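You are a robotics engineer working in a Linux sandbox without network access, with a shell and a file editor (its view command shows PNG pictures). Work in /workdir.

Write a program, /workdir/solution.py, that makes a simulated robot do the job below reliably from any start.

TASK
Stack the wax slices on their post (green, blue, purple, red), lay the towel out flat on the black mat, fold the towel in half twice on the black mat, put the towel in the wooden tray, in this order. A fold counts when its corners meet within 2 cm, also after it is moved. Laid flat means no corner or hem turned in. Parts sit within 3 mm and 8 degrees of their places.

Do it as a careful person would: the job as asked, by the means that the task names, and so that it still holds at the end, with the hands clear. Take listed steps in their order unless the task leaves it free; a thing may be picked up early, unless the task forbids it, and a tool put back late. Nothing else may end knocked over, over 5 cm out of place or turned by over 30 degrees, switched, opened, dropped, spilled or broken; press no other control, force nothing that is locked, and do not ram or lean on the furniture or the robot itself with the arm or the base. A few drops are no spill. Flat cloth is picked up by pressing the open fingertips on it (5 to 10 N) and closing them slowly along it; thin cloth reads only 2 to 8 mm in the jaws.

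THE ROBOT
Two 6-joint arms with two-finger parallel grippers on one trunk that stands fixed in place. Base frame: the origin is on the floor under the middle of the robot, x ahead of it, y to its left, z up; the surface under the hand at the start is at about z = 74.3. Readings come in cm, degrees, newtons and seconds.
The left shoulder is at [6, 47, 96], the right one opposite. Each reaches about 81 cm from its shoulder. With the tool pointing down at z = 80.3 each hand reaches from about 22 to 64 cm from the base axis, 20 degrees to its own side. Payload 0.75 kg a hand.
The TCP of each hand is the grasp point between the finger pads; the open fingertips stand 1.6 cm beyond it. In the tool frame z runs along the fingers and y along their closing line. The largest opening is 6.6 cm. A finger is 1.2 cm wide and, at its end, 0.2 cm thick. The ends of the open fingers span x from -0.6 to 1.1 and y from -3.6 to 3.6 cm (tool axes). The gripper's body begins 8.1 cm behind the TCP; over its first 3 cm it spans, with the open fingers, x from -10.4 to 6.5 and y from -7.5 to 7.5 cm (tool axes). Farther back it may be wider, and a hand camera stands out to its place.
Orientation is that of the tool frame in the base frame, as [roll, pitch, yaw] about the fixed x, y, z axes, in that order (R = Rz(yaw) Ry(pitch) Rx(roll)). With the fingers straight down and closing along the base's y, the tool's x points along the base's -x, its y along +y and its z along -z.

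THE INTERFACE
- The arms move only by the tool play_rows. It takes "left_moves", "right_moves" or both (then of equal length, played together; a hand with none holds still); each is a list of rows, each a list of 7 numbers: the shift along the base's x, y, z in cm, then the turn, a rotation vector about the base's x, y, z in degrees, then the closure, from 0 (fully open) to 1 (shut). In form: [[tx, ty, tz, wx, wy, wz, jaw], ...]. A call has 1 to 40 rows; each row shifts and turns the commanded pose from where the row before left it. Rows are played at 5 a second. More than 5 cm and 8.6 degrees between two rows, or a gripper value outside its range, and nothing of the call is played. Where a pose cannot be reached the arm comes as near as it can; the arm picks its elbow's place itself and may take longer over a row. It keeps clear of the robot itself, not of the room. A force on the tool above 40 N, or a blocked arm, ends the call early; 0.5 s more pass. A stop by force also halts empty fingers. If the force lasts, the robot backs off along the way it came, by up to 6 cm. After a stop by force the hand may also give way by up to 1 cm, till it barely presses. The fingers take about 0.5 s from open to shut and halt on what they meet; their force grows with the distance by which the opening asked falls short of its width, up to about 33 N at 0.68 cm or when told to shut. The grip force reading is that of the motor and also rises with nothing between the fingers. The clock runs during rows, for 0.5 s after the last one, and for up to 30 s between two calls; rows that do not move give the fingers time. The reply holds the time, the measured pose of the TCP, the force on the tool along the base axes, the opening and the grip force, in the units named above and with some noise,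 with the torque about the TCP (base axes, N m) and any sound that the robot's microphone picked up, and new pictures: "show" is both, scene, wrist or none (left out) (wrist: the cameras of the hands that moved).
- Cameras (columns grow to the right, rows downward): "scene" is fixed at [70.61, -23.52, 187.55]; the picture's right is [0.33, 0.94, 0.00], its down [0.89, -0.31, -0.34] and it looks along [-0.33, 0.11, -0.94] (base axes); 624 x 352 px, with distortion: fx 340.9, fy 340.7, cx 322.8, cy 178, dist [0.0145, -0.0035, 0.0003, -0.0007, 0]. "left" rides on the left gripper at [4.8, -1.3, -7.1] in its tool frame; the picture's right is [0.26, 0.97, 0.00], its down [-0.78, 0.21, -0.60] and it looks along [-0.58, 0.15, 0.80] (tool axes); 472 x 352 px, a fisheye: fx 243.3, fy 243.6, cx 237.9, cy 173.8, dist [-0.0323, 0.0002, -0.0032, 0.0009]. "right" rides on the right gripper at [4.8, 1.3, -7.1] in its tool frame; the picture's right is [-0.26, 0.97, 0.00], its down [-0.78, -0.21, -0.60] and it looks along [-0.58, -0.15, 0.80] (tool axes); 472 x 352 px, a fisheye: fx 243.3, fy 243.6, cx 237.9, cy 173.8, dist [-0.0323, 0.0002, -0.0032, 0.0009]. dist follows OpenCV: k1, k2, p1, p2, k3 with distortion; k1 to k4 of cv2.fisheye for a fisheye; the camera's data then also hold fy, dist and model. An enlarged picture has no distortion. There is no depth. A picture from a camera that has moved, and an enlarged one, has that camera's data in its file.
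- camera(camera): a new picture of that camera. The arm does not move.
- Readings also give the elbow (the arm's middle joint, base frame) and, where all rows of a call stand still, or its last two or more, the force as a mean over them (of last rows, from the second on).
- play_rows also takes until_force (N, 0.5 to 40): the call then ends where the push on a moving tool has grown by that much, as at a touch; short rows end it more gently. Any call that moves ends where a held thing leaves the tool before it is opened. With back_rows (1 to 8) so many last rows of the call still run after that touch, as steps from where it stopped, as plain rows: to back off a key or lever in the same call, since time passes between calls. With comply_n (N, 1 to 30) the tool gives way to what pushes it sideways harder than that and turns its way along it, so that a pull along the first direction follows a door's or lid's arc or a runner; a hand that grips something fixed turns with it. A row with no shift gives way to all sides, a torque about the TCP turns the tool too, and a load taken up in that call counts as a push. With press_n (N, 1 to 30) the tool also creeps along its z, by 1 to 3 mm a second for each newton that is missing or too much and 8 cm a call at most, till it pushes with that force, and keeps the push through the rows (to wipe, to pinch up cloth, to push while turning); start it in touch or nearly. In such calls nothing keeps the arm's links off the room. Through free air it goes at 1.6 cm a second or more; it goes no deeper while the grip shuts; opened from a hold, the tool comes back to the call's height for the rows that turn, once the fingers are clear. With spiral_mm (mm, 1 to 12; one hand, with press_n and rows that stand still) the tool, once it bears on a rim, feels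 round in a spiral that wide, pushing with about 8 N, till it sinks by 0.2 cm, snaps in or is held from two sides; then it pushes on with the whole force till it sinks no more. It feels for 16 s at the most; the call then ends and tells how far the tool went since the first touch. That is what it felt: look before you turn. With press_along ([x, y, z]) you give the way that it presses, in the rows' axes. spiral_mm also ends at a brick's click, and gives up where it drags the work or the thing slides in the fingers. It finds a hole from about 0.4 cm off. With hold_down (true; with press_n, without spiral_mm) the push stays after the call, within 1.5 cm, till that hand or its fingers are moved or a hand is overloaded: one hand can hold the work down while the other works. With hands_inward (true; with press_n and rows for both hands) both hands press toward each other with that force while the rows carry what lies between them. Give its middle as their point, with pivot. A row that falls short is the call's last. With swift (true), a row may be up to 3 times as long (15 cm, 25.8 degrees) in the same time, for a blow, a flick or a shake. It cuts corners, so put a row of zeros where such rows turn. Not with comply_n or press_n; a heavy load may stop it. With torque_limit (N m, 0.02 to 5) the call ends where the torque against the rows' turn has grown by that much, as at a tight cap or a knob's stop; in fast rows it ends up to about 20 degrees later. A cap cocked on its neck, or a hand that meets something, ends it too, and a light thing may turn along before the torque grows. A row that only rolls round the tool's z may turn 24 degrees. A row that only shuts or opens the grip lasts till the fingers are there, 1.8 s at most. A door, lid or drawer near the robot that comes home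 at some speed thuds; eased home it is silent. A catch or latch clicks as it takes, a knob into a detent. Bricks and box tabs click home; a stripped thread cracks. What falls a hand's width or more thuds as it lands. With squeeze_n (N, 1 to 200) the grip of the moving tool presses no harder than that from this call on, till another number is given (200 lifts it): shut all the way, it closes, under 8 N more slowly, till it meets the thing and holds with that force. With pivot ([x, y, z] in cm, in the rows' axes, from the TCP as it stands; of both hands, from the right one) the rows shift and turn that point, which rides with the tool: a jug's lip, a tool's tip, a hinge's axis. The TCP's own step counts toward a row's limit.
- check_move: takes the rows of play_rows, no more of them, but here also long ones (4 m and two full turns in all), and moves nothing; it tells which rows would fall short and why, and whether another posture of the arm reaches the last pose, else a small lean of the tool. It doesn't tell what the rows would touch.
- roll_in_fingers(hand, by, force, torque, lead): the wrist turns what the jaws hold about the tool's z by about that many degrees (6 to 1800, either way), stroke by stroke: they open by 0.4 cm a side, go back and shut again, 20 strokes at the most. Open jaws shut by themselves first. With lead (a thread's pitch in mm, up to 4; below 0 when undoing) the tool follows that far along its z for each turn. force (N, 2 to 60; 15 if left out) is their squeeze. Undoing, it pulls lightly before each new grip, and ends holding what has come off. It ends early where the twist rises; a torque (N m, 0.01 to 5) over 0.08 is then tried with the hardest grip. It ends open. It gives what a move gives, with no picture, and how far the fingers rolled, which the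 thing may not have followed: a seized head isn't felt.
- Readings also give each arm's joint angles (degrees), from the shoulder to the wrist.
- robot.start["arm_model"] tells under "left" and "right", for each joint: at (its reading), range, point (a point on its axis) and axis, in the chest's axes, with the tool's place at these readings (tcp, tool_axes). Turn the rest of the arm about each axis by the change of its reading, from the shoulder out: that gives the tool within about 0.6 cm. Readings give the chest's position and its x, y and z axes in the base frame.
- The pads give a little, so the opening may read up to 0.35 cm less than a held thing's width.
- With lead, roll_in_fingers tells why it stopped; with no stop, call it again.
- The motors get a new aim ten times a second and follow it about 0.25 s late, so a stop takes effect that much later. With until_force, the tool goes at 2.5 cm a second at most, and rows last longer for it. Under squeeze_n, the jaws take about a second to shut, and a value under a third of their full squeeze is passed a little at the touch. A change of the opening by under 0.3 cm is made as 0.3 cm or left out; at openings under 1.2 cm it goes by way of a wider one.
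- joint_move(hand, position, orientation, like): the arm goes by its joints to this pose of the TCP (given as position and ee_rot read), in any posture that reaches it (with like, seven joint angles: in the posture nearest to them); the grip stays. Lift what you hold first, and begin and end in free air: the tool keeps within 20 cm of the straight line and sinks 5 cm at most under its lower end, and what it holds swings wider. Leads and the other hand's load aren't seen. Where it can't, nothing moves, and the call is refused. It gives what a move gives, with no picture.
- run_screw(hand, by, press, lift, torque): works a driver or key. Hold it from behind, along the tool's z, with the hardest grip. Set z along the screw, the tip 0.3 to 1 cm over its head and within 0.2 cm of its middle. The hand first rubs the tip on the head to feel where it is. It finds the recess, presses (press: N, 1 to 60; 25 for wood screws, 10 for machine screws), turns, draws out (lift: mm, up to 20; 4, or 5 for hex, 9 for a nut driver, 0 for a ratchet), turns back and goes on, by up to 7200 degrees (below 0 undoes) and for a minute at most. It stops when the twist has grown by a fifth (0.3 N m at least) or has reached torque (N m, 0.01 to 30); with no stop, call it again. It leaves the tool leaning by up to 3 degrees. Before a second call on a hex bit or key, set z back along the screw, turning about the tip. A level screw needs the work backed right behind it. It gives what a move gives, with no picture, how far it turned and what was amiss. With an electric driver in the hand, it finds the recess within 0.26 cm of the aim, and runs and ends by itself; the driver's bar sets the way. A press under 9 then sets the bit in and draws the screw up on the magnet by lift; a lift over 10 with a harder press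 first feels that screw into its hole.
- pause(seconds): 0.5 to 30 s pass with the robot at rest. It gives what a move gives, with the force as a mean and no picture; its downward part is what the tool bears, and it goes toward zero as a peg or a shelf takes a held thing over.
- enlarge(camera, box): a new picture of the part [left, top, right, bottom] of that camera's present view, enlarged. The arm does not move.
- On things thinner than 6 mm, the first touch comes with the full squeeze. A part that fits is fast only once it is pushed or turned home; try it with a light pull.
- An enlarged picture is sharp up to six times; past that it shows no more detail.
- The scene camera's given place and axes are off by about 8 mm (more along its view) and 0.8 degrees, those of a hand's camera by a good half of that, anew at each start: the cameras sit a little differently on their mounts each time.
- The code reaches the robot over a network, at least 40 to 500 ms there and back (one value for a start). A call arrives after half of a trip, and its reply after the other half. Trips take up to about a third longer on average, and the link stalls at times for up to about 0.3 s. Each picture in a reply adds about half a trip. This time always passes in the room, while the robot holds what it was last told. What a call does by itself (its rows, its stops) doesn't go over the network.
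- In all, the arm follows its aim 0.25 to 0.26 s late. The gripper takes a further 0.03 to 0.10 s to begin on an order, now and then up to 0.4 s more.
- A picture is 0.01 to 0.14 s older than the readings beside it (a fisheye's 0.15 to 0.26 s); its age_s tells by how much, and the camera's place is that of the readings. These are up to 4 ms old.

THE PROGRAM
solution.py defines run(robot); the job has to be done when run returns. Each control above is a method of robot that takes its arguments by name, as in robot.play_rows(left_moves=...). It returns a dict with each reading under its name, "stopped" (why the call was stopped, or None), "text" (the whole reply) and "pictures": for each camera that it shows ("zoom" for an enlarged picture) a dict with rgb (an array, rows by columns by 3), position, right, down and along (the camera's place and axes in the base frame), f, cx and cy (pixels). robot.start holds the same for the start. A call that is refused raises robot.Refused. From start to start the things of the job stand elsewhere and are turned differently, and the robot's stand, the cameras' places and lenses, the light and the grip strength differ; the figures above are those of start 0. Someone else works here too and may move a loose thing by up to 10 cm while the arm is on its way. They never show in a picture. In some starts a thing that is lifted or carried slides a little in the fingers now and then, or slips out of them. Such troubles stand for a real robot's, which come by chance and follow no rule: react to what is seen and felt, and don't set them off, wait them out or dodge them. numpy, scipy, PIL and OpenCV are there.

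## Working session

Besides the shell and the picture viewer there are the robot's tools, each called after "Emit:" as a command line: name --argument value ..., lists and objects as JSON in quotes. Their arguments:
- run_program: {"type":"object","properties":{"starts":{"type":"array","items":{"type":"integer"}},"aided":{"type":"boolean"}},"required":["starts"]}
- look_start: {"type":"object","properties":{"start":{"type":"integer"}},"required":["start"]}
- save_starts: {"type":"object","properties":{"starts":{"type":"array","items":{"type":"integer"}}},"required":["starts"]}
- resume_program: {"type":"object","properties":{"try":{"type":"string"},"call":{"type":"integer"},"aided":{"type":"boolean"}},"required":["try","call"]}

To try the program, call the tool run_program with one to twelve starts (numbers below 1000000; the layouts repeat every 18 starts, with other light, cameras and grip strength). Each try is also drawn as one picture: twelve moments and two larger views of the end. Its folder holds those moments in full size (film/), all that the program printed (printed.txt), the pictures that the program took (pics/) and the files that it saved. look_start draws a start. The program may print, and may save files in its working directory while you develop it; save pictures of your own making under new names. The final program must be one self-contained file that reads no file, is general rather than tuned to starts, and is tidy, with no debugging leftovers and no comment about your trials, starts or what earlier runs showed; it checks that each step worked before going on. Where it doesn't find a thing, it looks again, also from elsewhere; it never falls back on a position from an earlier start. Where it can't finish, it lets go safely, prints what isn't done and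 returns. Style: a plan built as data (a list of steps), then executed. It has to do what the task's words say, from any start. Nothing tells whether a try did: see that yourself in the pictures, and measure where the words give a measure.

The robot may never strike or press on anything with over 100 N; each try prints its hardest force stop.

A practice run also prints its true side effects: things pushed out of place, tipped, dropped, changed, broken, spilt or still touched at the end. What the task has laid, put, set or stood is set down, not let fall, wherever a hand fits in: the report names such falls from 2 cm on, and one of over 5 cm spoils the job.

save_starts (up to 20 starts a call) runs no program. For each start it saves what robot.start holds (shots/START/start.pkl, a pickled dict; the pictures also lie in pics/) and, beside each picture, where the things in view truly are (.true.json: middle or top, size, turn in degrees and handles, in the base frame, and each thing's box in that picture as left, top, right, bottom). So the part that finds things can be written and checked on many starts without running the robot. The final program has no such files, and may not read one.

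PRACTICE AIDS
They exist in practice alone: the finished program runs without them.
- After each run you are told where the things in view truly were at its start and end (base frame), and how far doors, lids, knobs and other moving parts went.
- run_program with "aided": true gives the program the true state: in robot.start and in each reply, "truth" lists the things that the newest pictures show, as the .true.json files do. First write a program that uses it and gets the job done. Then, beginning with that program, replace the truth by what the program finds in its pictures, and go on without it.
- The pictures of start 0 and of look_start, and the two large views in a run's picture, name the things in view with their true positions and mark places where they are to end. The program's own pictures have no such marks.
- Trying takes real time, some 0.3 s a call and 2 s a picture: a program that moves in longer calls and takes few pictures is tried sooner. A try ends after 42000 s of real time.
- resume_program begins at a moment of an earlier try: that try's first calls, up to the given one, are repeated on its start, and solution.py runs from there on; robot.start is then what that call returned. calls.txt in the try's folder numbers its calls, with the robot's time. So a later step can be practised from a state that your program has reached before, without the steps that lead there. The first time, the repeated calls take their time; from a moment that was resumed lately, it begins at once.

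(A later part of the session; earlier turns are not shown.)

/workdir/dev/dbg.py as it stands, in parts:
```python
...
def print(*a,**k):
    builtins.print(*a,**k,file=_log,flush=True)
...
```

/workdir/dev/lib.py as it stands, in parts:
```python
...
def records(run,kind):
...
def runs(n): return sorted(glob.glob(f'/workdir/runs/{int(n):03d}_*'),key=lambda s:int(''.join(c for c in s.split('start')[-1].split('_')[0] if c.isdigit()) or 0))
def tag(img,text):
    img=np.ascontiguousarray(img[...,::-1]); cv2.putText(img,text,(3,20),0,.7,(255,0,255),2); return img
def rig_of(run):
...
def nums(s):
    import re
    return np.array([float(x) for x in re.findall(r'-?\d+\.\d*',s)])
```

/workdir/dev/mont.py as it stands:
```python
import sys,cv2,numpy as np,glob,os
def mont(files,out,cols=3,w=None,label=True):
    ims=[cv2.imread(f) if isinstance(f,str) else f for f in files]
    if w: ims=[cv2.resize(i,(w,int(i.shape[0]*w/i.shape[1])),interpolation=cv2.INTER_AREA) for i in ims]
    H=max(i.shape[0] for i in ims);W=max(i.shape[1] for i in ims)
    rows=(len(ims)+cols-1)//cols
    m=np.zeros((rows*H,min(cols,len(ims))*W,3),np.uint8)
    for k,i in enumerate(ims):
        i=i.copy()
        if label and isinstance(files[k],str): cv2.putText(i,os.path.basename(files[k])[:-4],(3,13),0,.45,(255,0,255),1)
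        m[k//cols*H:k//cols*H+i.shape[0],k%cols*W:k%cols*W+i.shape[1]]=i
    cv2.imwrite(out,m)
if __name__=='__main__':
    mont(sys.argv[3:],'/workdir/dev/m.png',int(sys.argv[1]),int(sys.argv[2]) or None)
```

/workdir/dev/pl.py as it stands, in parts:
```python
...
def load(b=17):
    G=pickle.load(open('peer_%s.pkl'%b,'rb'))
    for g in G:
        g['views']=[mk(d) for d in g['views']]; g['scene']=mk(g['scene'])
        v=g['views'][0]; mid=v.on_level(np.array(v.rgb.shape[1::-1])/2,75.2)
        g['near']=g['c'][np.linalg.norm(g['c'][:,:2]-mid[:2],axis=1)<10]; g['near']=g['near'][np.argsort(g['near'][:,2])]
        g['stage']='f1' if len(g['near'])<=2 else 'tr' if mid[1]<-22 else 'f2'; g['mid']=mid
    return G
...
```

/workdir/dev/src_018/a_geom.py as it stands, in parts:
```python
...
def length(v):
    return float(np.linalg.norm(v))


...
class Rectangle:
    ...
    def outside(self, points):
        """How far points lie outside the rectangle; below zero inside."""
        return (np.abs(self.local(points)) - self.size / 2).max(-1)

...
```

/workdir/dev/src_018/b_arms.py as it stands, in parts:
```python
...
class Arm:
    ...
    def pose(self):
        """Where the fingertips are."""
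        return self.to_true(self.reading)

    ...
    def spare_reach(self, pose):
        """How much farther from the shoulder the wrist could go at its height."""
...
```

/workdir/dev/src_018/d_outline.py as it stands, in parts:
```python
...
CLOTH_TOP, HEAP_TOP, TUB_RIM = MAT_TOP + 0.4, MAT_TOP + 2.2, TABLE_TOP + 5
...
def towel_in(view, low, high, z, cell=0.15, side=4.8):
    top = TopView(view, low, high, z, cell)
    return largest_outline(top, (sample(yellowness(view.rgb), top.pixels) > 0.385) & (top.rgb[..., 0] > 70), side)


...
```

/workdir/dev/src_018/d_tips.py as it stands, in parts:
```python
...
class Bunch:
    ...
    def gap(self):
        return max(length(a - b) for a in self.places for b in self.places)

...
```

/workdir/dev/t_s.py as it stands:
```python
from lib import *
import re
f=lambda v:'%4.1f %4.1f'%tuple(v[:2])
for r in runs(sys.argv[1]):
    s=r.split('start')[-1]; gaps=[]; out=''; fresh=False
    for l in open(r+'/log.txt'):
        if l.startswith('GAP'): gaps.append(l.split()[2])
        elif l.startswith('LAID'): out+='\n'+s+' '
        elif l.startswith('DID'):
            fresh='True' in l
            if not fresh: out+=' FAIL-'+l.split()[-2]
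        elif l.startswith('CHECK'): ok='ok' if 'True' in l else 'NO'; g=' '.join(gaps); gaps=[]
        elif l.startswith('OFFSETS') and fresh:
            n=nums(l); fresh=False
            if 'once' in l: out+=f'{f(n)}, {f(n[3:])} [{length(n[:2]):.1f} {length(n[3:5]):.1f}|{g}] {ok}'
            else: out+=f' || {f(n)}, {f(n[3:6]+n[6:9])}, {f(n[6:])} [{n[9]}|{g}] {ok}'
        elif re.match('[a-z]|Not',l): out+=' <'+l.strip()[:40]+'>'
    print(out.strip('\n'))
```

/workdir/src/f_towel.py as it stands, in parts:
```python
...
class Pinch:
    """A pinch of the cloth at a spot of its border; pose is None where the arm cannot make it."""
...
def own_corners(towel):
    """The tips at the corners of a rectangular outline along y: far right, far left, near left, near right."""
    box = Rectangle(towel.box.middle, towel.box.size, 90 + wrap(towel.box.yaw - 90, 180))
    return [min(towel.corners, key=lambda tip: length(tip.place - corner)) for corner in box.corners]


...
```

```bash
cd /workdir/dev; cat > t29.py <<'E'
from lib import *
run='/workdir/runs/019_start29'; rig=rig_of(run); print(rig.mat.middle,rig.mat.yaw)
v=[r for r in records(run,'view') if r['n']==103][0]
print({k:(o.get('centre')) for k,o in v['truth'].items() if isinstance(o,dict)})
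t=towel_in(v['view'],rig.mat.middle-29,rig.mat.middle+29,CLOTH_TOP)
fr,fl,nl,nr=own_corners(t)
for arm,a in ((rig.left,fl),(rig.right,fr)):
    for back in (0,0.5,1,1.5,2,3):
        p=Pinch(rig,arm,a.place-[back,0],a.inward,-arm.side*45)
        print(arm.name,back,p.cost,p.pose and (p.pose.place,p.pose.facing,math.degrees(math.acos(-p.pose.axes[2,2])),arm.spare_reach(p.pose)))
E
python3 -W ignore t29.py; cd ../runs; for r in 019_* 018_*; do grep -h "^LAID" $r/log.txt | uniq | head -8| awk -v r=$r '{print r,$0}' ; done | grep -E "start(11|29) "; grep -h "passed its limit" 019_*/log.txt | cut -c200-500
```

```text
[59.12  0.31] 0.21705927867940378
{'stepped ring post': [45.0, 28.4, 78.7], 'wax ring slice': [46.8, 40.9, 74.6], 'towel': [54.0, -4.1, 74.6], 'black mat': None, 'wooden tray': [56.5, -41.0, 75.2], 'red tape gun': [54.9, 83.5, 76.9], 'washing tub': [67.9, 37.4, 76.5]}
left 0 inf None
left 0.5 0.7301703046609711 (array([68.23, 12.93, 74.85]), -27.71852182544219, 42.24157942566738, 1.6013028648805232)
left 1 0.7301703046609711 (array([67.73, 12.93, 74.85]), -27.71852182544219, 42.24157942566738, 2.0442561351301975)
left 1.5 0.5711052870243276 (array([67.38, 12.87, 74.85]), -37.71852182544221, 42.2415794256674, 1.8191804236185476)
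left 2 0.5711052870243276 (array([66.88, 12.87, 74.85]), -37.71852182544221, 42.2415794256674, 2.2700960446698986)
left 3 0.5196945903753373 (array([66.01, 12.77, 74.85]), -47.71852182544219, 42.24157942566737, 2.0263979851760965)
right 0 1.6754285783231 (array([ 66.57, -20.79,  74.85]), -7.980390260674881, 30.375506525293137, 2.823443547873282)
right 0.5 1.575134932732098 (array([ 66.26, -20.88,  74.85]), 2.0196097393251193, 26.44350815613132, 2.7767219536259518)
right 1 1.3361995640171735 (array([ 65.76, -20.88,  74.85]), 2.0196097393251193, 24.485091898576783, 2.680215504184453)
right 1.5 1.128604987214688 (array([ 65.26, -20.88,  74.85]), 2.0196097393251193, 22.53349778034452, 2.5645839712158747)
right 2 1.1103877821672876 (array([ 64.76, -20.88,  74.85]), 2.0196097393251193, 22.53349778034452, 3.01710632312718)
right 3 0.9877282832169436 (array([ 63.94, -20.93,  74.85]), 12.01960973932512, 18.659358514869087, 2.6214612904509167)
019_start29 LAID [[39.9, 15.2, 74.6], [66.0, 16.7, 74.7], [66.9, -19.3, 75.1], [39.4, -20.1, 74.8]] 1.0
019_start29 LAID [[41.1, 14.7, 74.6], [68.8, 12.8, 74.6], [67.2, -22.1, 75.3], [40.6, -20.6, 74.6]] 0.99
018_start11 LAID [[40.5, 15.4, 74.6], [66.5, 17.3, 74.8], [67.3, -18.7, 75.0], [39.6, -20.4, 75.0]] 1.0
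018_start11 LAID [[39.1, 15.7, 74.6], [66.4, 16.9, 75.1], [66.8, -18.6, 74.9], [39.0, -19.9, 74.6]] 1.0
018_start11 LAID [[38.1, 15.7, 74.6], [65.9, 14.4, 75.3], [66.0, -19.6, 75.2], [38.1, -20.3, 74.6]] 0.99
018_start11 LAID [[39.7, 17.5, 74.9], [66.8, 17.7, 74.9], [67.1, -17.8, 75.2], [39.4, -18.2, 74.6]] 1.0
018_start11 LAID [[39.9, 15.6, 74.6], [65.4, 16.7, 74.8], [66.7, -19.3, 74.6], [39.7, -20.0, 74.6]] 1.0
 ['stopped in row 7 (right hand): the force on the tool passed its limit at 44 N (the readings are from after the stop); the commanded pose is now the measured one']
stopped in row 7 (right hand): the force on the tool passed its limit at 40 N (the readings are from after the stop); the commanded pose is now the measured one']
 ['stopped in row 7 (right hand): the force on the tool passed its limit at 40 N (the readings are from after the stop); the commanded pose is now the measured one']
 ['stopped in row 7 (right hand): the force on the tool passed its limit at 40 N (the readings are from after the stop); the commanded pose is now the measured one']
opped in row 5 (left hand): the force on the tool passed its limit at 46 N (the readings are from after the stop); the commanded pose is now the measured one']
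```

```bash
cd /workdir/dev; cat > t16.py <<'E'
from lib import *
run='/workdir/runs/019_start16'; last=None
for r in records(run,'view'):
    c=r['truth'].get('stepped ring post',{}).get('centre')
    if c!=last: print(r['n'],r['arm'],r['by'],c); last=c
rig=rig_of(run); print(rig.mat.middle)
E
python3 -W ignore t16.py; grep -n -E "FOLDED\?|CHECK fold the towel again|OFFSETS fold_the_towel_again|not to be seen|DRAG" ../runs/019_start16/log.txt | cut -c1-200
```

```text
1 None ['calibrate', 'do', '<genexpr>'] [35.2, 14.2, 78.7]
128 None ['look_at_mat', 'pick_tail', 'lay_flat'] [36.4, 11.4, 78.7]
162 None ['look_at_mat', 'is_folded', 'check'] [36.5, 11.9, 78.7]
[ 48.52 -15.42]
163:FOLDED? (36.0, 14.0) [37.28 14.37] -88 497 4
209:DRAG 0
223:FOLDED? (18.0, 14.0) [19.4  14.45] -88 258 5
224:CHECK fold the towel again False
225:OFFSETS fold_the_towel_again B-A [ 1.1 -0.1  0.5] C-D [-0.4  0.8 -0.5] D-A [ 0.7 -0.4  1.6] max 1.1
229:FOLDED? (36.0, 14.0) [19.46 14.44] -88 258 5
376:FOLDED? (36.0, 14.0) [36.87 14.84] 88 496 4
422:DRAG 0
436:FOLDED? (18.0, 14.0) [21.28 18.45] 86 299 6
437:CHECK fold the towel again False
438:OFFSETS fold_the_towel_again B-A [-0.3 -0.2  0.6] C-D [5.  8.5 1.1] D-A [ -6.  -10.5  -0.2] max 12.1
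442:FOLDED? (36.0, 14.0) [21.21 18.44] 86 299 6
611:FOLDED? (36.0, 14.0) [36.98 14.72] -89 493 4
813:FOLDED? (36.0, 14.0) [36.85 14.17] 90 493 4
859:DRAG 0
873:FOLDED? (18.0, 14.0) [19.13 15.08] -89 261 5
891:CHECK fold the towel again True
892:OFFSETS fold_the_towel_again B-A [ 0.1 -0.4  0.6] C-D [-0.8  0.4 -0.6] D-A [ 0.2 -0.9  1.8] max 0.9
1073:FOLDED? (36.0, 14.0) [37.03 14.24] -87 478 4
```

```bash
cd /workdir/dev; cat > t16.py <<'E'
from lib import *
import re
run='/workdir/runs/019_start16'; rig=rig_of(run)
L=open(run+'/log.txt').read().split('\n')
ns=[int(re.search(r'view (\d+)',L[i-2])[1]) for i in (223,436)]
V={r['n']:r for r in records(run,'view') if r['n'] in ns+[124,125,126,127,128]}
print(ns, rig.mat.yaw)
for n in ns:
    t=towel_in(V[n]['view'],rig.mat.middle-29,rig.mat.middle+29,CLOTH_TOP); print(rig.mat.outside(t.points).max(), t.box.middle, V[n]['truth']['towel']['own_corners'])
print([(n,V[n]['arm'],V[n]['by']) for n in V])
mont([tag(V[n]['view'].rgb,str(n)) for n in V if V[n]['arm'] is None][:6],3,'m.png')
E
cat mont.py; python3 -W ignore t16.py; n=$(grep -n "view 128 " ../runs/019_start16/log.txt | cut -d: -f1); sed -n "$((n-26)),$((n))p" ../runs/019_start16/log.txt | cut -c1-150
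```

```text
import sys,cv2,numpy as np,glob,os
def mont(files,out,cols=3,w=None,label=True):
    ims=[cv2.imread(f) if isinstance(f,str) else f for f in files]
    if w: ims=[cv2.resize(i,(w,int(i.shape[0]*w/i.shape[1])),interpolation=cv2.INTER_AREA) for i in ims]
    H=max(i.shape[0] for i in ims);W=max(i.shape[1] for i in ims)
    rows=(len(ims)+cols-1)//cols
    m=np.zeros((rows*H,min(cols,len(ims))*W,3),np.uint8)
    for k,i in enumerate(ims):
        i=i.copy()
        if label and isinstance(files[k],str): cv2.putText(i,os.path.basename(files[k])[:-4],(3,13),0,.45,(255,0,255),1)
        m[k//cols*H:k//cols*H+i.shape[0],k%cols*W:k%cols*W+i.shape[1]]=i
    cv2.imwrite(out,m)
if __name__=='__main__':
    mont(sys.argv[3:],'/workdir/dev/m.png',int(sys.argv[1]),int(sys.argv[2]) or None)
[47, 86] -0.5200365146107414
0.3311723199581209 [36.82 -2.35] [[29.4, 5.4, 74.7], [30.5, 5.3, 75.2], [29.7, 5.8, 75.8], [30.1, 5.0, 76.3]]
1.0783592624589602 [34.76 -6.28] [[30.7, 4.5, 75.2], [31.0, 4.7, 74.6], [25.0, -5.8, 74.4], [30.0, 2.7, 75.5]]
[(47, None, ['look_at_mat', 'is_folded', 'check']), (86, None, ['look_at_mat', 'is_folded', 'check']), (124, None, ['look_at_mat', 'lies_flat', 'check']), (125, None, ['look_at_mat', 'lies_flat', 'lay_flat']), (126, None, ['<genexpr>', '<genexpr>', 'look_for_heap']), (127, 'right', ['pick_from_heap', 'lay_flat', 'do']), (128, None, ['look_at_mat', 'pick_tail', 'lay_flat'])]
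BUNCH left [30.27  4.73] [ 0.72 -0.69] [[30.36, 4.84], [31.71, 4.2], [29.22, 4.65]]
BUNCH right [ 30.03 -31.13] [0.69 0.72] [[29.97, -31.13], [29.09, -29.91]]
  #349 t=544.4 rt=2487 l n=14 at [ 28.49  60.7  100.74] f=33 l=1 err [-0.48 -0.31  0.73  0.05  1.48  1.2 ] F [-4.1 -2.5 -2.2] op 6.6 gf 0.1  
  #349 t=544.4 rt=2487 r n=14 at [ 27.02 -41.96  98.12] f=14 l=2 err [ 0.06  0.04  0.1  -1.2   1.17  0.42] F [ 3.2  0.9 -1.9] op 6.6 gf 0.1  
GAP left 2.53 [[30.67, 4.65]]
GAP right 1.5 [[29.89, -31.28]]
CHECK fold the towel once False
OFFSETS fold_the_towel_once B-A [-1.  -0.2  2.9] C-D [-0.9  1.2  0.6] D-A [  0.1 -35.8   0. ] max 35.8
  #350 t=545.4 rt=2489 l n=2 at [ 28.57  60.75 100.78] f=32 l=1 err [-0.4  -0.26  0.77  0.06  1.48  1.  ] F [-2.9 -4.1 -2.2] op 6.6 gf 0.0  
  #350 t=545.4 rt=2489 r n=2 at [ 27.01 -41.97  98.13] f=14 l=2 err [ 0.05  0.03  0.1  -1.2   1.17  0.41] F [ 3.   1.1 -0.6] op 6.6 gf 0.1  
  #351 view 124 scene [[29.0, 4.7, 77.5], [30.0, 4.9, 74.6], [30.1, -30.9, 74.6], [29.2, -29.7, 75.2]] 0.52 77.5
FLAT? [36.97 14.71] -89 493 [(29.2, -30.2, True), (42.8, -31.8, True), (42.3, 5.3, True), (28.3, 5.1, True)]
CHECK lay the towel out flat False
STEP lay the towel out flat
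  #352 view 125 scene [[29.0, 4.7, 77.5], [30.0, 4.9, 74.6], [30.1, -30.9, 74.6], [29.2, -29.7, 75.2]] 0.52 77.5
FLAT? [37.1  14.71] -89 494 [(29.1, -30.0, True), (42.8, -31.9, True), (41.8, 4.8, True), (28.2, 5.2, True)]
  #353 view 126 scene [[29.0, 4.7, 77.5], [30.0, 4.9, 74.6], [30.1, -30.9, 74.6], [29.2, -29.7, 75.2]] 0.52 77.5
  #354 t=548.2 rt=2496 r n=9 at [ 35.46 -17.07 102.65] f=47 l=2 err [ 0.24 -0.28 -0.27 -1.68  0.52 -0.72] F [-4.6 -4.7 -1. ] op 6.6 gf 0.1  
  #355 view 127 right [[29.0, 4.7, 77.5], [30.0, 4.9, 74.6], [30.1, -30.9, 74.6], [29.2, -29.7, 75.2]] 0.52 77.5
  #356 t=550.5 rt=2502 r n=8 at [ 34.99 -27.79  83.24] f=77 l=1 err [ 0.21 -0.06  0.55 -0.59 -0.34 -0.28] F [1.2 0.3 1.9] op 3.81 gf 0.0  
  #357 t=551.9 rt=2505 r n=4 at [ 34.72 -27.79  76.27] f=77 l=0 err [-0.08 -0.07 -0.23  0.02 -0.22  0.22] F [0.4 1.7 2.7] op 3.81 gf 0.1  
  #358 t=552.8 rt=2511 r n=2 at [ 34.75 -27.83  75.07] f=77 l=0 err [-0.03 -0.12  0.87 -0.16 -0.19 -0.07] F [-7.6 -6.4 26.7] op 3.81 gf 0.3  
  #359 t=556.0 rt=2544 r n=7 at [ 34.6  -27.7   75.23] f=77 l=0 err [-0.17 -0.    1.02 -0.22  0.12  0.03] F [ 0.1  0.1 10.2] op 0.41 gf 32.6 {'press_n
  #360 t=557.2 rt=2554 r n=3 at [ 33.9  -28.07  78.81] f=77 l=2 err [-0.87 -0.4   0.09 -0.92  1.47  0.09] F [-1.2  0.4 -4.5] op 0.39 gf 32.5 {'squeeze
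  #361 t=565.8 rt=2623 r n=40 at [ 45.1  -17.12  96.3 ] f=35 l=29 err [ 0.55  0.91  0.59 -0.51 -1.21  0.07] F [-1.5  2.4  0.7] op 0.39 gf 33.6  
  #362 t=567.0 rt=2633 r n=3 at [ 48.3  -25.9   90.21] f=26 l=21 err [ 0.78  0.41  0.93 -0.71 -1.32 -0.55] F [0.  1.4 2. ] op 0.37 gf 33.0  
  #363 view 128 scene [[42.2, -4.4, 74.6], [45.8, -0.7, 74.6], [45.1, -18.0, 74.6], [46.7, -26.3, 85.3]] 0.28 91.2Traceback (most recent call last):
  File "/workdir/dev/t16.py", line 11, in <module>
    mont([tag(V[n]['view'].rgb,str(n)) for n in V if V[n]['arm'] is None][:6],3,'m.png')
    ~~~~^^^^^^^^^^^^^^^^^^^^^^^^^^^^^^^^^^^^^^^^^^^^^^^^^^^^^^^^^^^^^^^^^^^^^^^^^^^^^^^^
  File "/workdir/dev/mont.py", line 6, in mont
    rows=(len(ims)+cols-1)//cols
          ~~~~~~~~^~~~~
TypeError: unsupported operand type(s) for +: 'int' and 'str'
```

```bash
cd /workdir/dev; sed -i "s/\[:6\],3,'m.png')/[:6],'m.png',3,460)/" t16.py; python3 -W ignore t16.py >/dev/null
```

```text
(no output)
```

View /workdir/dev/m.png

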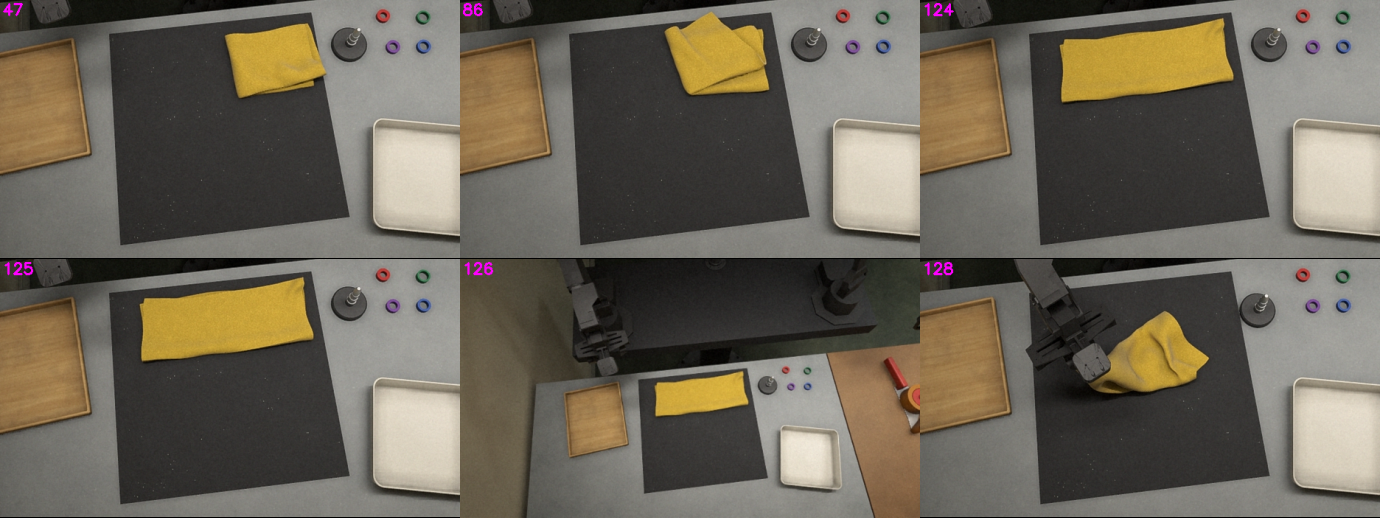

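```bash
cd /workdir/dev; cat > t_lay.py <<'E'
import json,glob,numpy as np
for s in range(18):
    f=glob.glob(f'/workdir/shots/{s}/pics/*scene*.true.json')
    if not f: continue
    T=json.load(open(f[0])); T=T if isinstance(T,list) else T.get('things',T)
    d={o['name']:o for o in T}
    m=d['black mat']; m=m.get('top') or m.get('centre') or m
    p=d['stepped ring post']['centre']
    if s==0: print(d['black mat'])
    m=[v for k,v in d['black mat'].items() if isinstance(v,list) and len(v)==3][0]
    st=np.array([m[0]-15,17+.3*m[1]])
    print(s,m[:2],'post-mat',np.round(np.subtract(p,m)[:2],1),'start-post',np.round(st-p[:2],1),'tray-mat',np.round(np.subtract(d['wooden tray']['centre'],m)[:2],1),[ (k,np.round(np.subtract(o['centre'],m)[:2]).tolist()) for k,o in d.items() if k not in('black mat','stepped ring post','wooden tray','towel','wax ring slice') and o.get('centre')])
E
python3 t_lay.py; grep -n "rig.post\b" ../src/*.py | head; sed -n 422,436p ../runs/019_start16/log.txt | cut -c1-190; sed -n 408,421p ../runs/019_start16/log.txt | cut -c1-190
```

```text
{'name': 'black mat', 'top': [48.5, -5.0, 74.3], 'size': [44.6, 43.6], 'yaw': -90.0}
../src/e_slices.py:122:    rig.post = at_height(place, TABLE_TOP)
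../src/e_slices.py:123:    rig.obstacles["post"] = np.vstack([circle_round(rig.post + FOOT_RIM * UP, FOOT_RADIUS),
../src/e_slices.py:124:                                       rig.post + np.outer(np.linspace(2, POST_HEIGHT, 5), UP)])
../src/e_slices.py:181:    over = upright_at(arm, rig.post + (POST_HEIGHT + 4) * UP)
../src/e_slices.py:185:        view = rig.look(arm, at=box_round(held + UP / 2, 2.0) + box_round(rig.post + UP, FOOT_RADIUS + 0.8))
../src/e_slices.py:186:        under, post = fit_slice(view, wax, held), fit_post(view, rig.post)
../src/e_slices.py:242:        facing = arm.outward(rig.post) + swing
../src/e_slices.py:243:        place = at_height(rig.post[:2] - lean / 5 * heading(facing), TABLE_TOP + POST_HEIGHT + 3.5)
../src/e_slices.py:245:        view = rig.look(arm, at=box_round(rig.post, FOOT_RADIUS + 0.6, POST_HEIGHT))
../src/e_slices.py:246:        post = fit_post(view, rig.post)
DRAG 0
  #233 t=360.2 rt=1715 r n=17 at [38.6  -3.73 80.15] f=-0 l=9 err [ 0.63 -0.16  0.36 -0.55 -1.2   0.62] F [ -5.3 -10.3   1.1] op 0.26 gf 32.8  
  #234 view 85 right [[30.7, 4.4, 75.3], [31.0, 4.7, 74.6], [26.0, -11.0, 74.6], [31.8, -1.6, 76.8]] 0.35 80.9
TARGET [38.06  3.45] [38.06  3.53]
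SLANT [31.08  4.46] [ 30.6  -31.36] [0.01 1.  ] [2.3]
  #235 t=362.3 rt=1729 r n=7 at [38.    2.32 77.16] f=-1 l=17 err [ 0.15 -0.06 -0.34 -0.31  0.07  0.01] F [ -6.9 -13.7   1.7] op 0.26 gf 33.1  
  #236 t=363.3 rt=1735 r n=2 at [37.99  2.51 76.55] f=-0 l=17 err [ 0.12  0.14 -0.05  0.36 -0.12  0.4 ] F [3.3 7.4 0.9] op 0.26 gf 32.7  
TRACK down [[31.0, 4.7, 74.6], [30.7, 4.5, 75.2], [30.0, 2.7, 75.5], [25.0, -5.8, 74.3]] [[28.78, 60.33, 101.09], [37.99, 2.51, 76.55]]
  #238 t=366.0 rt=1752 r n=10 at [37.81  4.9  76.  ] f=-1 l=20 err [-0.08 -0.26 -0.56 -0.46  0.06 -0.08] F [-0.7 -2.   0.7] op 5.64 gf 0.3  
TRACK open [[31.0, 4.7, 74.6], [30.7, 4.5, 75.2], [30.0, 2.7, 75.5], [25.0, -5.8, 74.3]] [[28.78, 60.33, 101.11], [37.81, 4.9, 76.0]]
  #240 t=368.2 rt=1763 r n=8 at [37.65  5.02 83.54] f=-1 l=19 err [-0.24 -0.15 -2.04 -1.4   0.83 -0.01] F [-0.6  0.7 -5.1] op 5.64 gf 0.0  
DID fold the towel again True
  #241 t=371.2 rt=1768 r n=12 at [ 26.89 -41.05  98.91] f=13 l=1 err [-0.09  0.95  0.87  1.2   0.23 -0.33] F [4.1 0.5 2. ] op 5.64 gf 0.0  
  #242 view 86 scene [[30.7, 4.5, 75.2], [31.0, 4.7, 74.6], [25.0, -5.8, 74.4], [30.0, 2.7, 75.5]] 0.32 77.8
FOLDED? (18.0, 14.0) [21.28 18.45] 86 299 6
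  #226 t=348.5 rt=1663 r n=14 at [ 26.88 -41.66  98.15] f=15 l=2 err [-0.09  0.36  0.13 -1.21  1.16  1.42] F [ 2.6  1.4 -0.1] op 6.6 gf 0.0  
GAP left 0.69 [[30.88, 3.81]]
GAP right 1.01 [[30.23, -31.61]]
CHECK fold the towel once True
OFFSETS fold_the_towel_once B-A [-0.4 -0.3  0.7] C-D [-0.3  1.   1.5] D-A [ -0.8 -36.    0. ] max 36.0
STEP fold the towel again
  #227 t=350.5 rt=1665 r n=7 at [ 37.55 -32.56  83.46] f=-0 l=11 err [ 0.    0.16  0.61 -1.46  0.65  0.61] F [1.  0.1 2.9] op 4.0 gf 0.0  
  #228 view 84 right [[30.6, 4.4, 75.3], [31.0, 4.7, 74.6], [30.2, -31.3, 74.6], [29.9, -30.3, 76.1]] 0.53 76.5
CORRECT right [ 37.59 -31.89] [ 37.59 -31.85]
  #229 t=352.0 rt=1668 r n=4 at [ 37.77 -31.01  76.79] f=-1 l=12 err [ 0.16 -0.01 -0.03  0.13 -0.05 -0.32] F [1.  0.3 2.8] op 4.0 gf 0.0  
  #230 t=353.0 rt=1672 r n=2 at [ 37.67 -31.1   75.08] f=-1 l=12 err [ 0.08 -0.1   0.56  0.1  -0.29 -0.21] F [-4.2 -4.9 22.2] op 4.0 gf 0.1  
  #231 t=355.0 rt=1685 r n=7 at [ 37.68 -29.68  75.32] f=-1 l=12 err [ 0.07 -0.64  1.2   0.07 -0.03 -0.42] F [-2.5 -5.3  6.9] op 0.37 gf 33.3 {'press_n': 8, 'press_along': [0, 0, -1], 'squee
  #232 t=356.3 rt=1694 r n=3 at [ 36.81 -29.39  78.8 ] f=-1 l=12 err [-0.81 -0.39  0.18 -0.51  1.65  0.24] F [-1.3 -0.8 -4.8] op 0.36 gf 33.1 {'squeeze_n': 200} 
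HOLD 0 right [0.11 2.71] [0.01 1.  ] 0.36Traceback (most recent call last):
  File "/workdir/dev/t_lay.py", line 12, in <module>
    print(s,m[:2],'post-mat',np.round(np.subtract(p,m)[:2],1),'start-post',np.round(st-p[:2],1),'tray-mat',np.round(np.subtract(d['wooden tray']['centre'],m)[:2],1),[ (k,np.round(np.subtract(o['centre'],m)[:2]).tolist()) for k,o in d.items() if k not in('black mat','stepped ring post','wooden tray','towel','wax ring slice') and o.get('centre')])
                                                                                                                                ~~~~~~~~~~~~~~~~^^^^^^^^^^
KeyError: 'centre'
```

```bash
cd /workdir/dev; cat > t_lay.py <<'E'
import json,glob,numpy as np
P=lambda o:np.array([v for k,v in o.items() if isinstance(v,list) and len(v)==3][0])[:2]
for s in range(18):
    f=glob.glob(f'/workdir/shots/{s}/pics/*scene*.true.json')
    if not f: continue
    T=json.load(open(f[0])); T=T if isinstance(T,list) else T.get('things',T)
    d={o['name']:P(o) for o in T}
    m=d['black mat']; p=d['stepped ring post']
    st=np.array([m[0]-15,17+.3*m[1]])
    print(s,m,'post-mat',np.round(p-m,1),'start-post',np.round(st-p,1),'tray',np.round(d['wooden tray']-m),[(k[:9],*np.round(o-m).tolist()) for k,o in d.items() if k not in('black mat','stepped ring post','wooden tray','towel','wax ring slice')])
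E
python3 t_lay.py
```

```text
0 [48.5 -5. ] post-mat [-21.6  27.3] start-post [ 6.6 -6.8] tray [  0. -41.] [('washing t', 10.0, 39.0)]
1 [53.5  0. ] post-mat [-12.9  28.2] start-post [ -2.1 -11.2] tray [ -6. -41.] []
2 [53.5 -5. ] post-mat [-14.6  31.3] start-post [ -0.4 -10.8] tray [ -3. -41.] []
3 [ 48.5 -10. ] post-mat [-16.5  30.3] start-post [ 1.5 -6.3] tray [ -8. -38.] [('washing t', 7.0, 38.0)]
4 [53.5  0. ] post-mat [-13.5  40.4] start-post [ -1.5 -23.4] tray [ -7. -41.] [('washing t', 9.0, 38.0)]
5 [53.5 -5. ] post-mat [-12.5  31.3] start-post [ -2.5 -10.8] tray [ -8. -40.] [('washing t', 8.0, 39.0)]
6 [48.5 -5. ] post-mat [-13.7  32.1] start-post [ -1.3 -11.6] tray [ -2. -38.] [('washing t', 6.0, 38.0)]
7 [ 48.5 -10. ] post-mat [-19.8  29. ] start-post [ 4.8 -5. ] tray [  5. -40.] [('washing t', 8.0, 38.0), ('red tape ', -4.0, 84.0)]
8 [48.5  0. ] post-mat [-14.4  28.8] start-post [ -0.6 -11.8] tray [ -5. -38.] [('washing t', 6.0, 36.0)]
9 [ 48.5 -10. ] post-mat [-17.7  28.9] start-post [ 2.7 -4.9] tray [ -2. -40.] [('washing t', 7.0, 40.0)]
10 [ 48.5 -10. ] post-mat [-19.2  35.4] start-post [  4.2 -11.4] tray [ -8. -39.] [('washing t', 7.0, 40.0)]
11 [58.5  0. ] post-mat [-13.5  28.4] start-post [ -1.5 -11.4] tray [ -2. -41.] []
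12 [48.5  0. ] post-mat [-12.2  28. ] start-post [ -2.8 -11. ] tray [  1. -36.] [('washing t', 9.0, 40.0)]
13 [48.5  0. ] post-mat [-16.1  34.6] start-post [  1.1 -17.6] tray [ -6. -40.] [('washing t', 12.0, 38.0)]
14 [48.5  0. ] post-mat [-18.4  27.7] start-post [  3.4 -10.7] tray [ -9. -40.] [('washing t', 14.0, 38.0)]
15 [48.5  0. ] post-mat [-13.3  34.8] start-post [ -1.7 -17.8] tray [  1. -41.] [('washing t', 11.0, 38.0)]
16 [ 48.5 -15. ] post-mat [-13.3  29.2] start-post [-1.7 -1.7] tray [ -8. -39.] [('washing t', 14.0, 36.0)]
17 [ 48.5 -10. ] post-mat [-16.   29.4] start-post [ 1.  -5.4] tray [ -2. -39.] [('washing t', 12.0, 38.0), ('red tape ', -4.0, 84.0)]
```

```bash
cd /workdir/dev; cat > t_h.py <<'E'
from lib import *
import re
for b in sys.argv[1:]:
  for run in runs(b):
    L=open(run+'/log.txt').read().split('\n'); bunch=gap=None
    for i,l in enumerate(L):
        if l.startswith('STEP'): bunch=None; step=l
        if ' view ' in l and '[[' in l: c=nums(l[l.index('[['):l.index(']]')]).reshape(4,3)
        if l.startswith('ABCD'): o=list(map(int,l.split()[1:]))
        if l.startswith('BUNCH'): bunch=nums(l)
        if l.startswith('GAP'): gap=nums(l)
        if l.startswith('OFFSETS put') and bunch is not None:
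            T=c[o]; P=bunch[4:].reshape(-1,2)
            best=min(((sum(min(min(length(p-s-t[:2]) for t in T),.6)**2 for p in P)+0.01*length(s)**2,tuple(s)) for s in (np.array(s) for s in itertools.product(np.arange(-1.6,1.6,.05),repeat=2))))
            s=np.array(best[1]); tg=max(length((p-q)[:2]) for p in T for q in T)
            print(run[-11:],'true %.2f meas %.2f'%(tg,gap[0]),'T',(T[1:]-T[0]).round(1).tolist(),'seen',(P-s-T[0,:2]).round(1).tolist(),'tip',(bunch[:2]-s-T[0,:2]).round(1),'s',s)
E
python3 -W ignore t_h.py 17 18 19; cd ../runs; for r in 018_* 019_*; do awk '/^STEP/{s=$0} /^HOLD/{if(s~/again/)h=$NF} /^TARGET/{if(s~/again/){match(prev,/op [0-9.]+/); printf "%s>%s ",h,substr(prev,RSTART+3,RLENGTH-3)}} / t=/{prev=$0} /^DID fold the towel again False/{printf "(%s) ",h}' $r/log.txt; done
```

```text
/018_start2 true 0.70 meas 0.73 T [[0.4, -0.1, 0.6], [0.1, 0.4, 1.3], [-0.3, -0.1, 1.9]] seen [[0.2, 0.4], [-0.3, -0.2], [-0.0, 0.1]] tip [-0.1 -0.2] s [ 0.  -0.5]
/018_start3 true 0.92 meas 0.90 T [[0.3, 0.7, 0.5], [0.1, 0.2, 1.4], [0.1, -0.2, 1.9]] seen [[0.1, -0.2], [0.1, 0.2], [0.3, 0.7], [-0.1, 0.0]] tip [ 0.1 -0.1] s [-0.05 -0.2 ]
/018_start5 true 1.39 meas 1.40 T [[0.2, 0.2, 0.5], [0.7, 1.2, 1.2], [0.4, 0.2, 1.7]] seen [[0.8, 1.2], [-0.0, 0.0], [0.4, 0.3]] tip [1.  0.9] s [0.8 0.1]
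/018_start6 true 1.48 meas 1.44 T [[1.1, 0.3, 0.6], [1.3, 0.7, 1.2], [0.2, -0.2, 1.7]] seen [[0.2, -0.3], [-0.0, -0.0], [1.2, 0.6], [1.2, 0.4]] tip [-0.2 -0.1] s [-0.1 -0.1]
/018_start7 true 1.58 meas 1.48 T [[0.6, 0.0, 0.5], [0.9, 1.3, 0.9], [0.5, 0.1, 1.6]] seen [[0.1, 0.0], [0.5, 0.0], [0.9, 1.3]] tip [ 0.3 -0.1] s [0.  0.3]
/018_start8 true 1.75 meas 1.57 T [[0.9, 0.0, 0.6], [0.0, 1.5, 0.9], [0.1, 0.4, 2.2]] seen [[0.0, 1.6], [0.1, 0.3], [0.0, 0.0]] tip [0.2 1.5] s [-0.25 -0.15]
/018_start8 true 1.89 meas 1.85 T [[0.6, -0.7, 0.5], [0.4, 0.4, 1.3], [-0.6, -1.2, 1.9]] seen [[0.3, 0.4], [-0.6, -1.2], [-0.0, 0.0]] tip [ 0.  -0.2] s [-0.2 -0.1]
/018_start9 true 1.25 meas 1.33 T [[0.5, -0.1, 0.5], [0.8, 0.8, 1.0], [0.2, -0.3, 1.8]] seen [[0.8, 0.8], [0.0, 0.0], [0.2, -0.4]] tip [ 0.  -0.1] s [0.3 0.1]
019_start13 true 1.30 meas 1.33 T [[-0.6, 0.7, 0.3], [-0.2, 0.4, 1.3], [-0.5, -0.6, 1.9]] seen [[-0.5, -0.6], [-0.6, 0.7], [-0.2, 0.4]] tip [-0.6  0.5] s [0.05 0.15]
019_start14 true 1.97 meas 1.64 T [[0.5, 0.2, 0.5], [1.1, 1.2, 1.1], [0.1, -0.5, 2.5]] seen [[1.1, 1.2], [-0.0, 0.0]] tip [1.2 1. ] s [0.4  0.25]
019_start14 true 2.69 meas 2.79 T [[-0.2, -0.5, 0.7], [0.8, 2.0, 0.9], [0.6, 0.9, 2.3]] seen [[0.8, 2.1], [-0.2, -0.5], [0.6, 0.8], [-0.0, 0.1]] tip [0.9 1.9] s [0.35 0.25]
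019_start15 true 1.81 meas 1.86 T [[0.4, -0.1, 0.6], [0.1, 1.0, 1.0], [-0.1, -0.8, 1.6]] seen [[0.2, 1.0], [-0.1, -0.8], [-0.1, 0.1]] tip [0.4 0.8] s [ 0.75 -0.35]
019_start15 true 2.76 meas 2.67 T [[0.0, -0.1, 0.5], [-0.8, -1.1, 0.9], [-1.9, -2.0, 1.3]] seen [[-1.9, -1.9], [-0.8, -1.1], [0.1, -0.2]] tip [-1.5 -2.5] s [ 0.75 -0.3 ]
019_start16 true 0.85 meas 0.94 T [[0.4, 0.3, 0.5], [-0.1, 0.6, 1.0], [0.2, -0.2, 1.7]] seen [[-0.1, 0.6], [0.2, -0.2]] tip [0.1 0.4] s [-0.35 -0.3 ]
019_start18 true 0.89 meas 0.85 T [[0.3, 0.0, 0.6], [-0.2, 0.0, 1.5], [-0.1, -0.8, 1.9]] seen [[-0.1, -0.8], [-0.1, 0.0], [0.1, -0.0]] tip [ 0.1 -0. ] s [ 0.85 -0.05]
019_start18 true 1.55 meas 1.03 T [[-1.2, 0.8, 0.2], [-0.9, -0.1, 1.5], [-0.8, -0.7, 2.7]] seen [[-0.9, -0.1], [-1.3, 0.8]] tip [-1.4  0.8] s [0.95 0.  ]
019_start19 true 1.27 meas 1.35 T [[-0.6, 0.5, 0.6], [0.2, 0.8, 1.0], [-0.7, -0.1, 1.7]] seen [[-0.7, -0.1], [-0.6, 0.5], [0.2, 0.9]] tip [-0.6  0.3] s [-0.05 -0.5 ]
019_start19 true 1.24 meas 0.75 T [[1.0, 0.0, 0.6], [1.2, 0.3, 1.2], [0.7, 0.2, 1.8]] seen [[-0.0, 0.0], [0.7, 0.1]] tip [-0.2 -0.1] s [ 0.   -0.45]
019_start21 true 1.80 meas 1.83 T [[0.3, 0.5, 0.3], [-0.1, 1.8, 0.5], [0.0, 1.1, 1.4]] seen [[-0.1, 1.9], [-0.0, 1.1], [-0.0, 0.0]] tip [0. 2.] s [-0.25 -0.1 ]
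019_start21 true 1.61 meas 1.64 T [[0.6, -0.5, 0.5], [-0.1, 0.6, 1.0], [0.1, -1.0, 1.7]] seen [[-0.1, 0.6], [0.1, -1.0]] tip [0.2 0.5] s [-0.2  -0.05]
019_start28 true 1.60 meas 1.54 T [[0.4, -0.5, 0.6], [0.0, -0.3, 1.2], [0.1, -1.6, 1.8]] seen [[0.0, -0.3], [0.0, -1.6], [-0.0, -0.0]] tip [-0.  -0.2] s [ 0.2 -0.3]
019_start28 true 2.18 meas 1.92 T [[-0.9, -0.5, 0.4], [-0.7, -0.2, 1.1], [-0.6, -2.1, 2.0]] seen [[-0.7, -0.2], [-0.6, -2.1], [-1.0, -0.5]] tip [-0.8 -0.7] s [ 0.2 -0.3]
0.42>0.42 0.38>0.38 0.42>0.42 0.44>0.44 0.44>0.44 0.41>0.41 0.36>0.34 0.41>0.39 (0.27) (0.28) 0.39>0.39 0.42>0.42 0.42>0.4 0.41>0.41 0.43>0.42 (0.72) 0.45>0.45 0.43>0.43 0.41>0.41 0.43>0.43 0.38>0.38 0.39>0.39 (0.59) 0.43>0.43 0.39>0.39 (0.62) 0.43>0.43 0.39>0.39 0.39>0.39 (0.25) 0.4>0.4 0.4>0.4 0.55>0.4 0.42>0.42 0.42>0.42 0.42>0.42 0.4>0.4 0.48>0.44 0.44>0.44 (0.68) 0.48>0.46 0.41>0.41 0.36>0.26 0.41>0.41 0.38>0.34 0.46>0.42 (0.26) 0.41>0.41 0.37>0.37 (0.26) 0.41>0.41 0.41>0.41 0.42>0.41 0.42>0.42 0.42>0.42 0.46>0.46 0.42>0.4 0.4>0.4 0.4>0.35 0.44>0.44 0.42>0.4 0.42>0.42 
```

```bash
cd /workdir/dev; cat > t_mc.py <<'E'
import subprocess,re,sys,itertools,numpy as np
from scipy.optimize import minimize
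np.set_printoptions(precision=2,suppress=True,linewidth=170)
txt=''.join(subprocess.run(['python3','t_s.py',b],capture_output=True,text=True).stdout for b in sys.argv[1:])
F1,F2,F3=[],[],[]
for l in txt.split('\n'):
    P=[np.array([float(x) for x in re.findall(r'-?\d+\.\d+',p.split('[')[0])]) for p in l.split('||')]
    if len(P[0])!=4: continue
    F1.append(P[0])
    if len(P)>1 and len(P[1])==6:
        b,c=P[0][:2],P[0][2:]; B,C,D=P[1].reshape(3,2)
        F2.append(np.r_[B-b,(C-D)-c*[1,-1],(C+D)/2-b/2])
    if len(P)>2 and len(P[2])==6: F3.append(P[2]-P[1])
F1,F2,F3=map(np.array,(F1,F2,F3))
for F in (F1,F2,F3): print(len(F),np.median(F,0),1.48*np.median(np.abs(F-np.median(F,0)),0))
rng=np.random.default_rng(0); N=40000
S=[F[rng.integers(len(F),size=N)]+rng.normal(0,.15,(N,F.shape[1])) for F in (F1,F2,F3)]
n=lambda v:np.linalg.norm(v,axis=-1)
def gap(B,C,D): return np.max([n(B),n(C),n(D),n(B-C),n(B-D),n(C-D)],0)
def p(x,full=False):
    b=S[0][:,:2]+x[:2]; c=S[0][:,2:]+x[2:4]
    B=b+S[1][:,:2]; cd=S[1][:,2:4]+c*[1,-1]; m=S[1][:,4:]+b/2+x[4:]
    C,D=m+cd/2,m-cd/2
    sg=lambda v:1/(1+np.exp(np.clip(v/.04,-50,50)))
    o1=sg(np.maximum(n(b),n(c))-1.87); o2=o1*sg(gap(B,C,D)-1.78); o3=o2*sg(gap(B+S[2][:,:2],C+S[2][:,2:4],D+S[2][:,4:])-1.85)
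    return (o1.mean(),o2.mean(),o3.mean()) if full else -o3.mean()
print(p(np.zeros(6),1)); r=minimize(p,np.zeros(6),method='Powell',options=dict(xtol=.02,ftol=1e-3)); print(r.x,p(r.x,1))
E
python3 t_mc.py 19; python3 t_mc.py 18 | head -3
```

```text
43 [-0.4 -0.2 -0.5  1.3] [0.74 0.44 0.59 0.44]
29 [ 0.1  -0.2   0.2   2.3   0.15 -0.3 ] [0.15 0.44 0.44 0.74 0.3  0.52]
14 [ 0.2   0.25  0.2   0.45 -0.25  0.05] [0.15 0.3  0.3  0.44 0.3  0.37]
(np.float64(0.6974885562507643), np.float64(0.35494831845965663), np.float64(0.22413401881104547))
[0.25 0.24 0.12 0.11 0.01 0.3 ] (np.float64(0.6990014330334822), np.float64(0.37672759362601277), np.float64(0.2388240092706389))
48 [ 0.25  0.1  -0.2   1.35] [1.11 0.44 0.89 0.52]
24 [ 0.2  -0.3   0.2   2.1   0.65  0.38] [0.15 0.44 0.59 0.52 0.44 0.63]
8 [-0.25 -0.05 -0.1   0.25 -0.8  -0.15] [0.22 0.15 0.37 0.37 0.15 0.07]
```

```bash
cd /workdir/dev; cat > t_h2.py <<'E'
from lib import *
ims=[]
for run,k in (('019_start14',0),('019_start18',1),('019_start19',1),('019_start28',1),('018_start8',0)):
    V=[r for r in records('/workdir/runs/'+run,'view') if r['by'][:3]==['look_at_corners','corners_meet','is_in_tray']]
    V=[r for r in V if r['view'].rgb.shape!=(352,472,3)] if len(V)%6 or len(V)%7==0 else V
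    print(run,len(V),V[0]['view'].rgb.shape)
    for r in V[6*k:6*k+6]:
        ims.append(tag(cv2.resize(r['view'].rgb,(280,250),interpolation=cv2.INTER_AREA),run[-2:]))
mont(ims,'m.png',6)
E
python3 -W ignore t_h2.py
```

```text
019_start14 12 (472, 472, 3)
019_start18 12 (472, 472, 3)
019_start19 12 (472, 472, 3)
019_start28 12 (472, 472, 3)
018_start8 12 (472, 472, 3)
```

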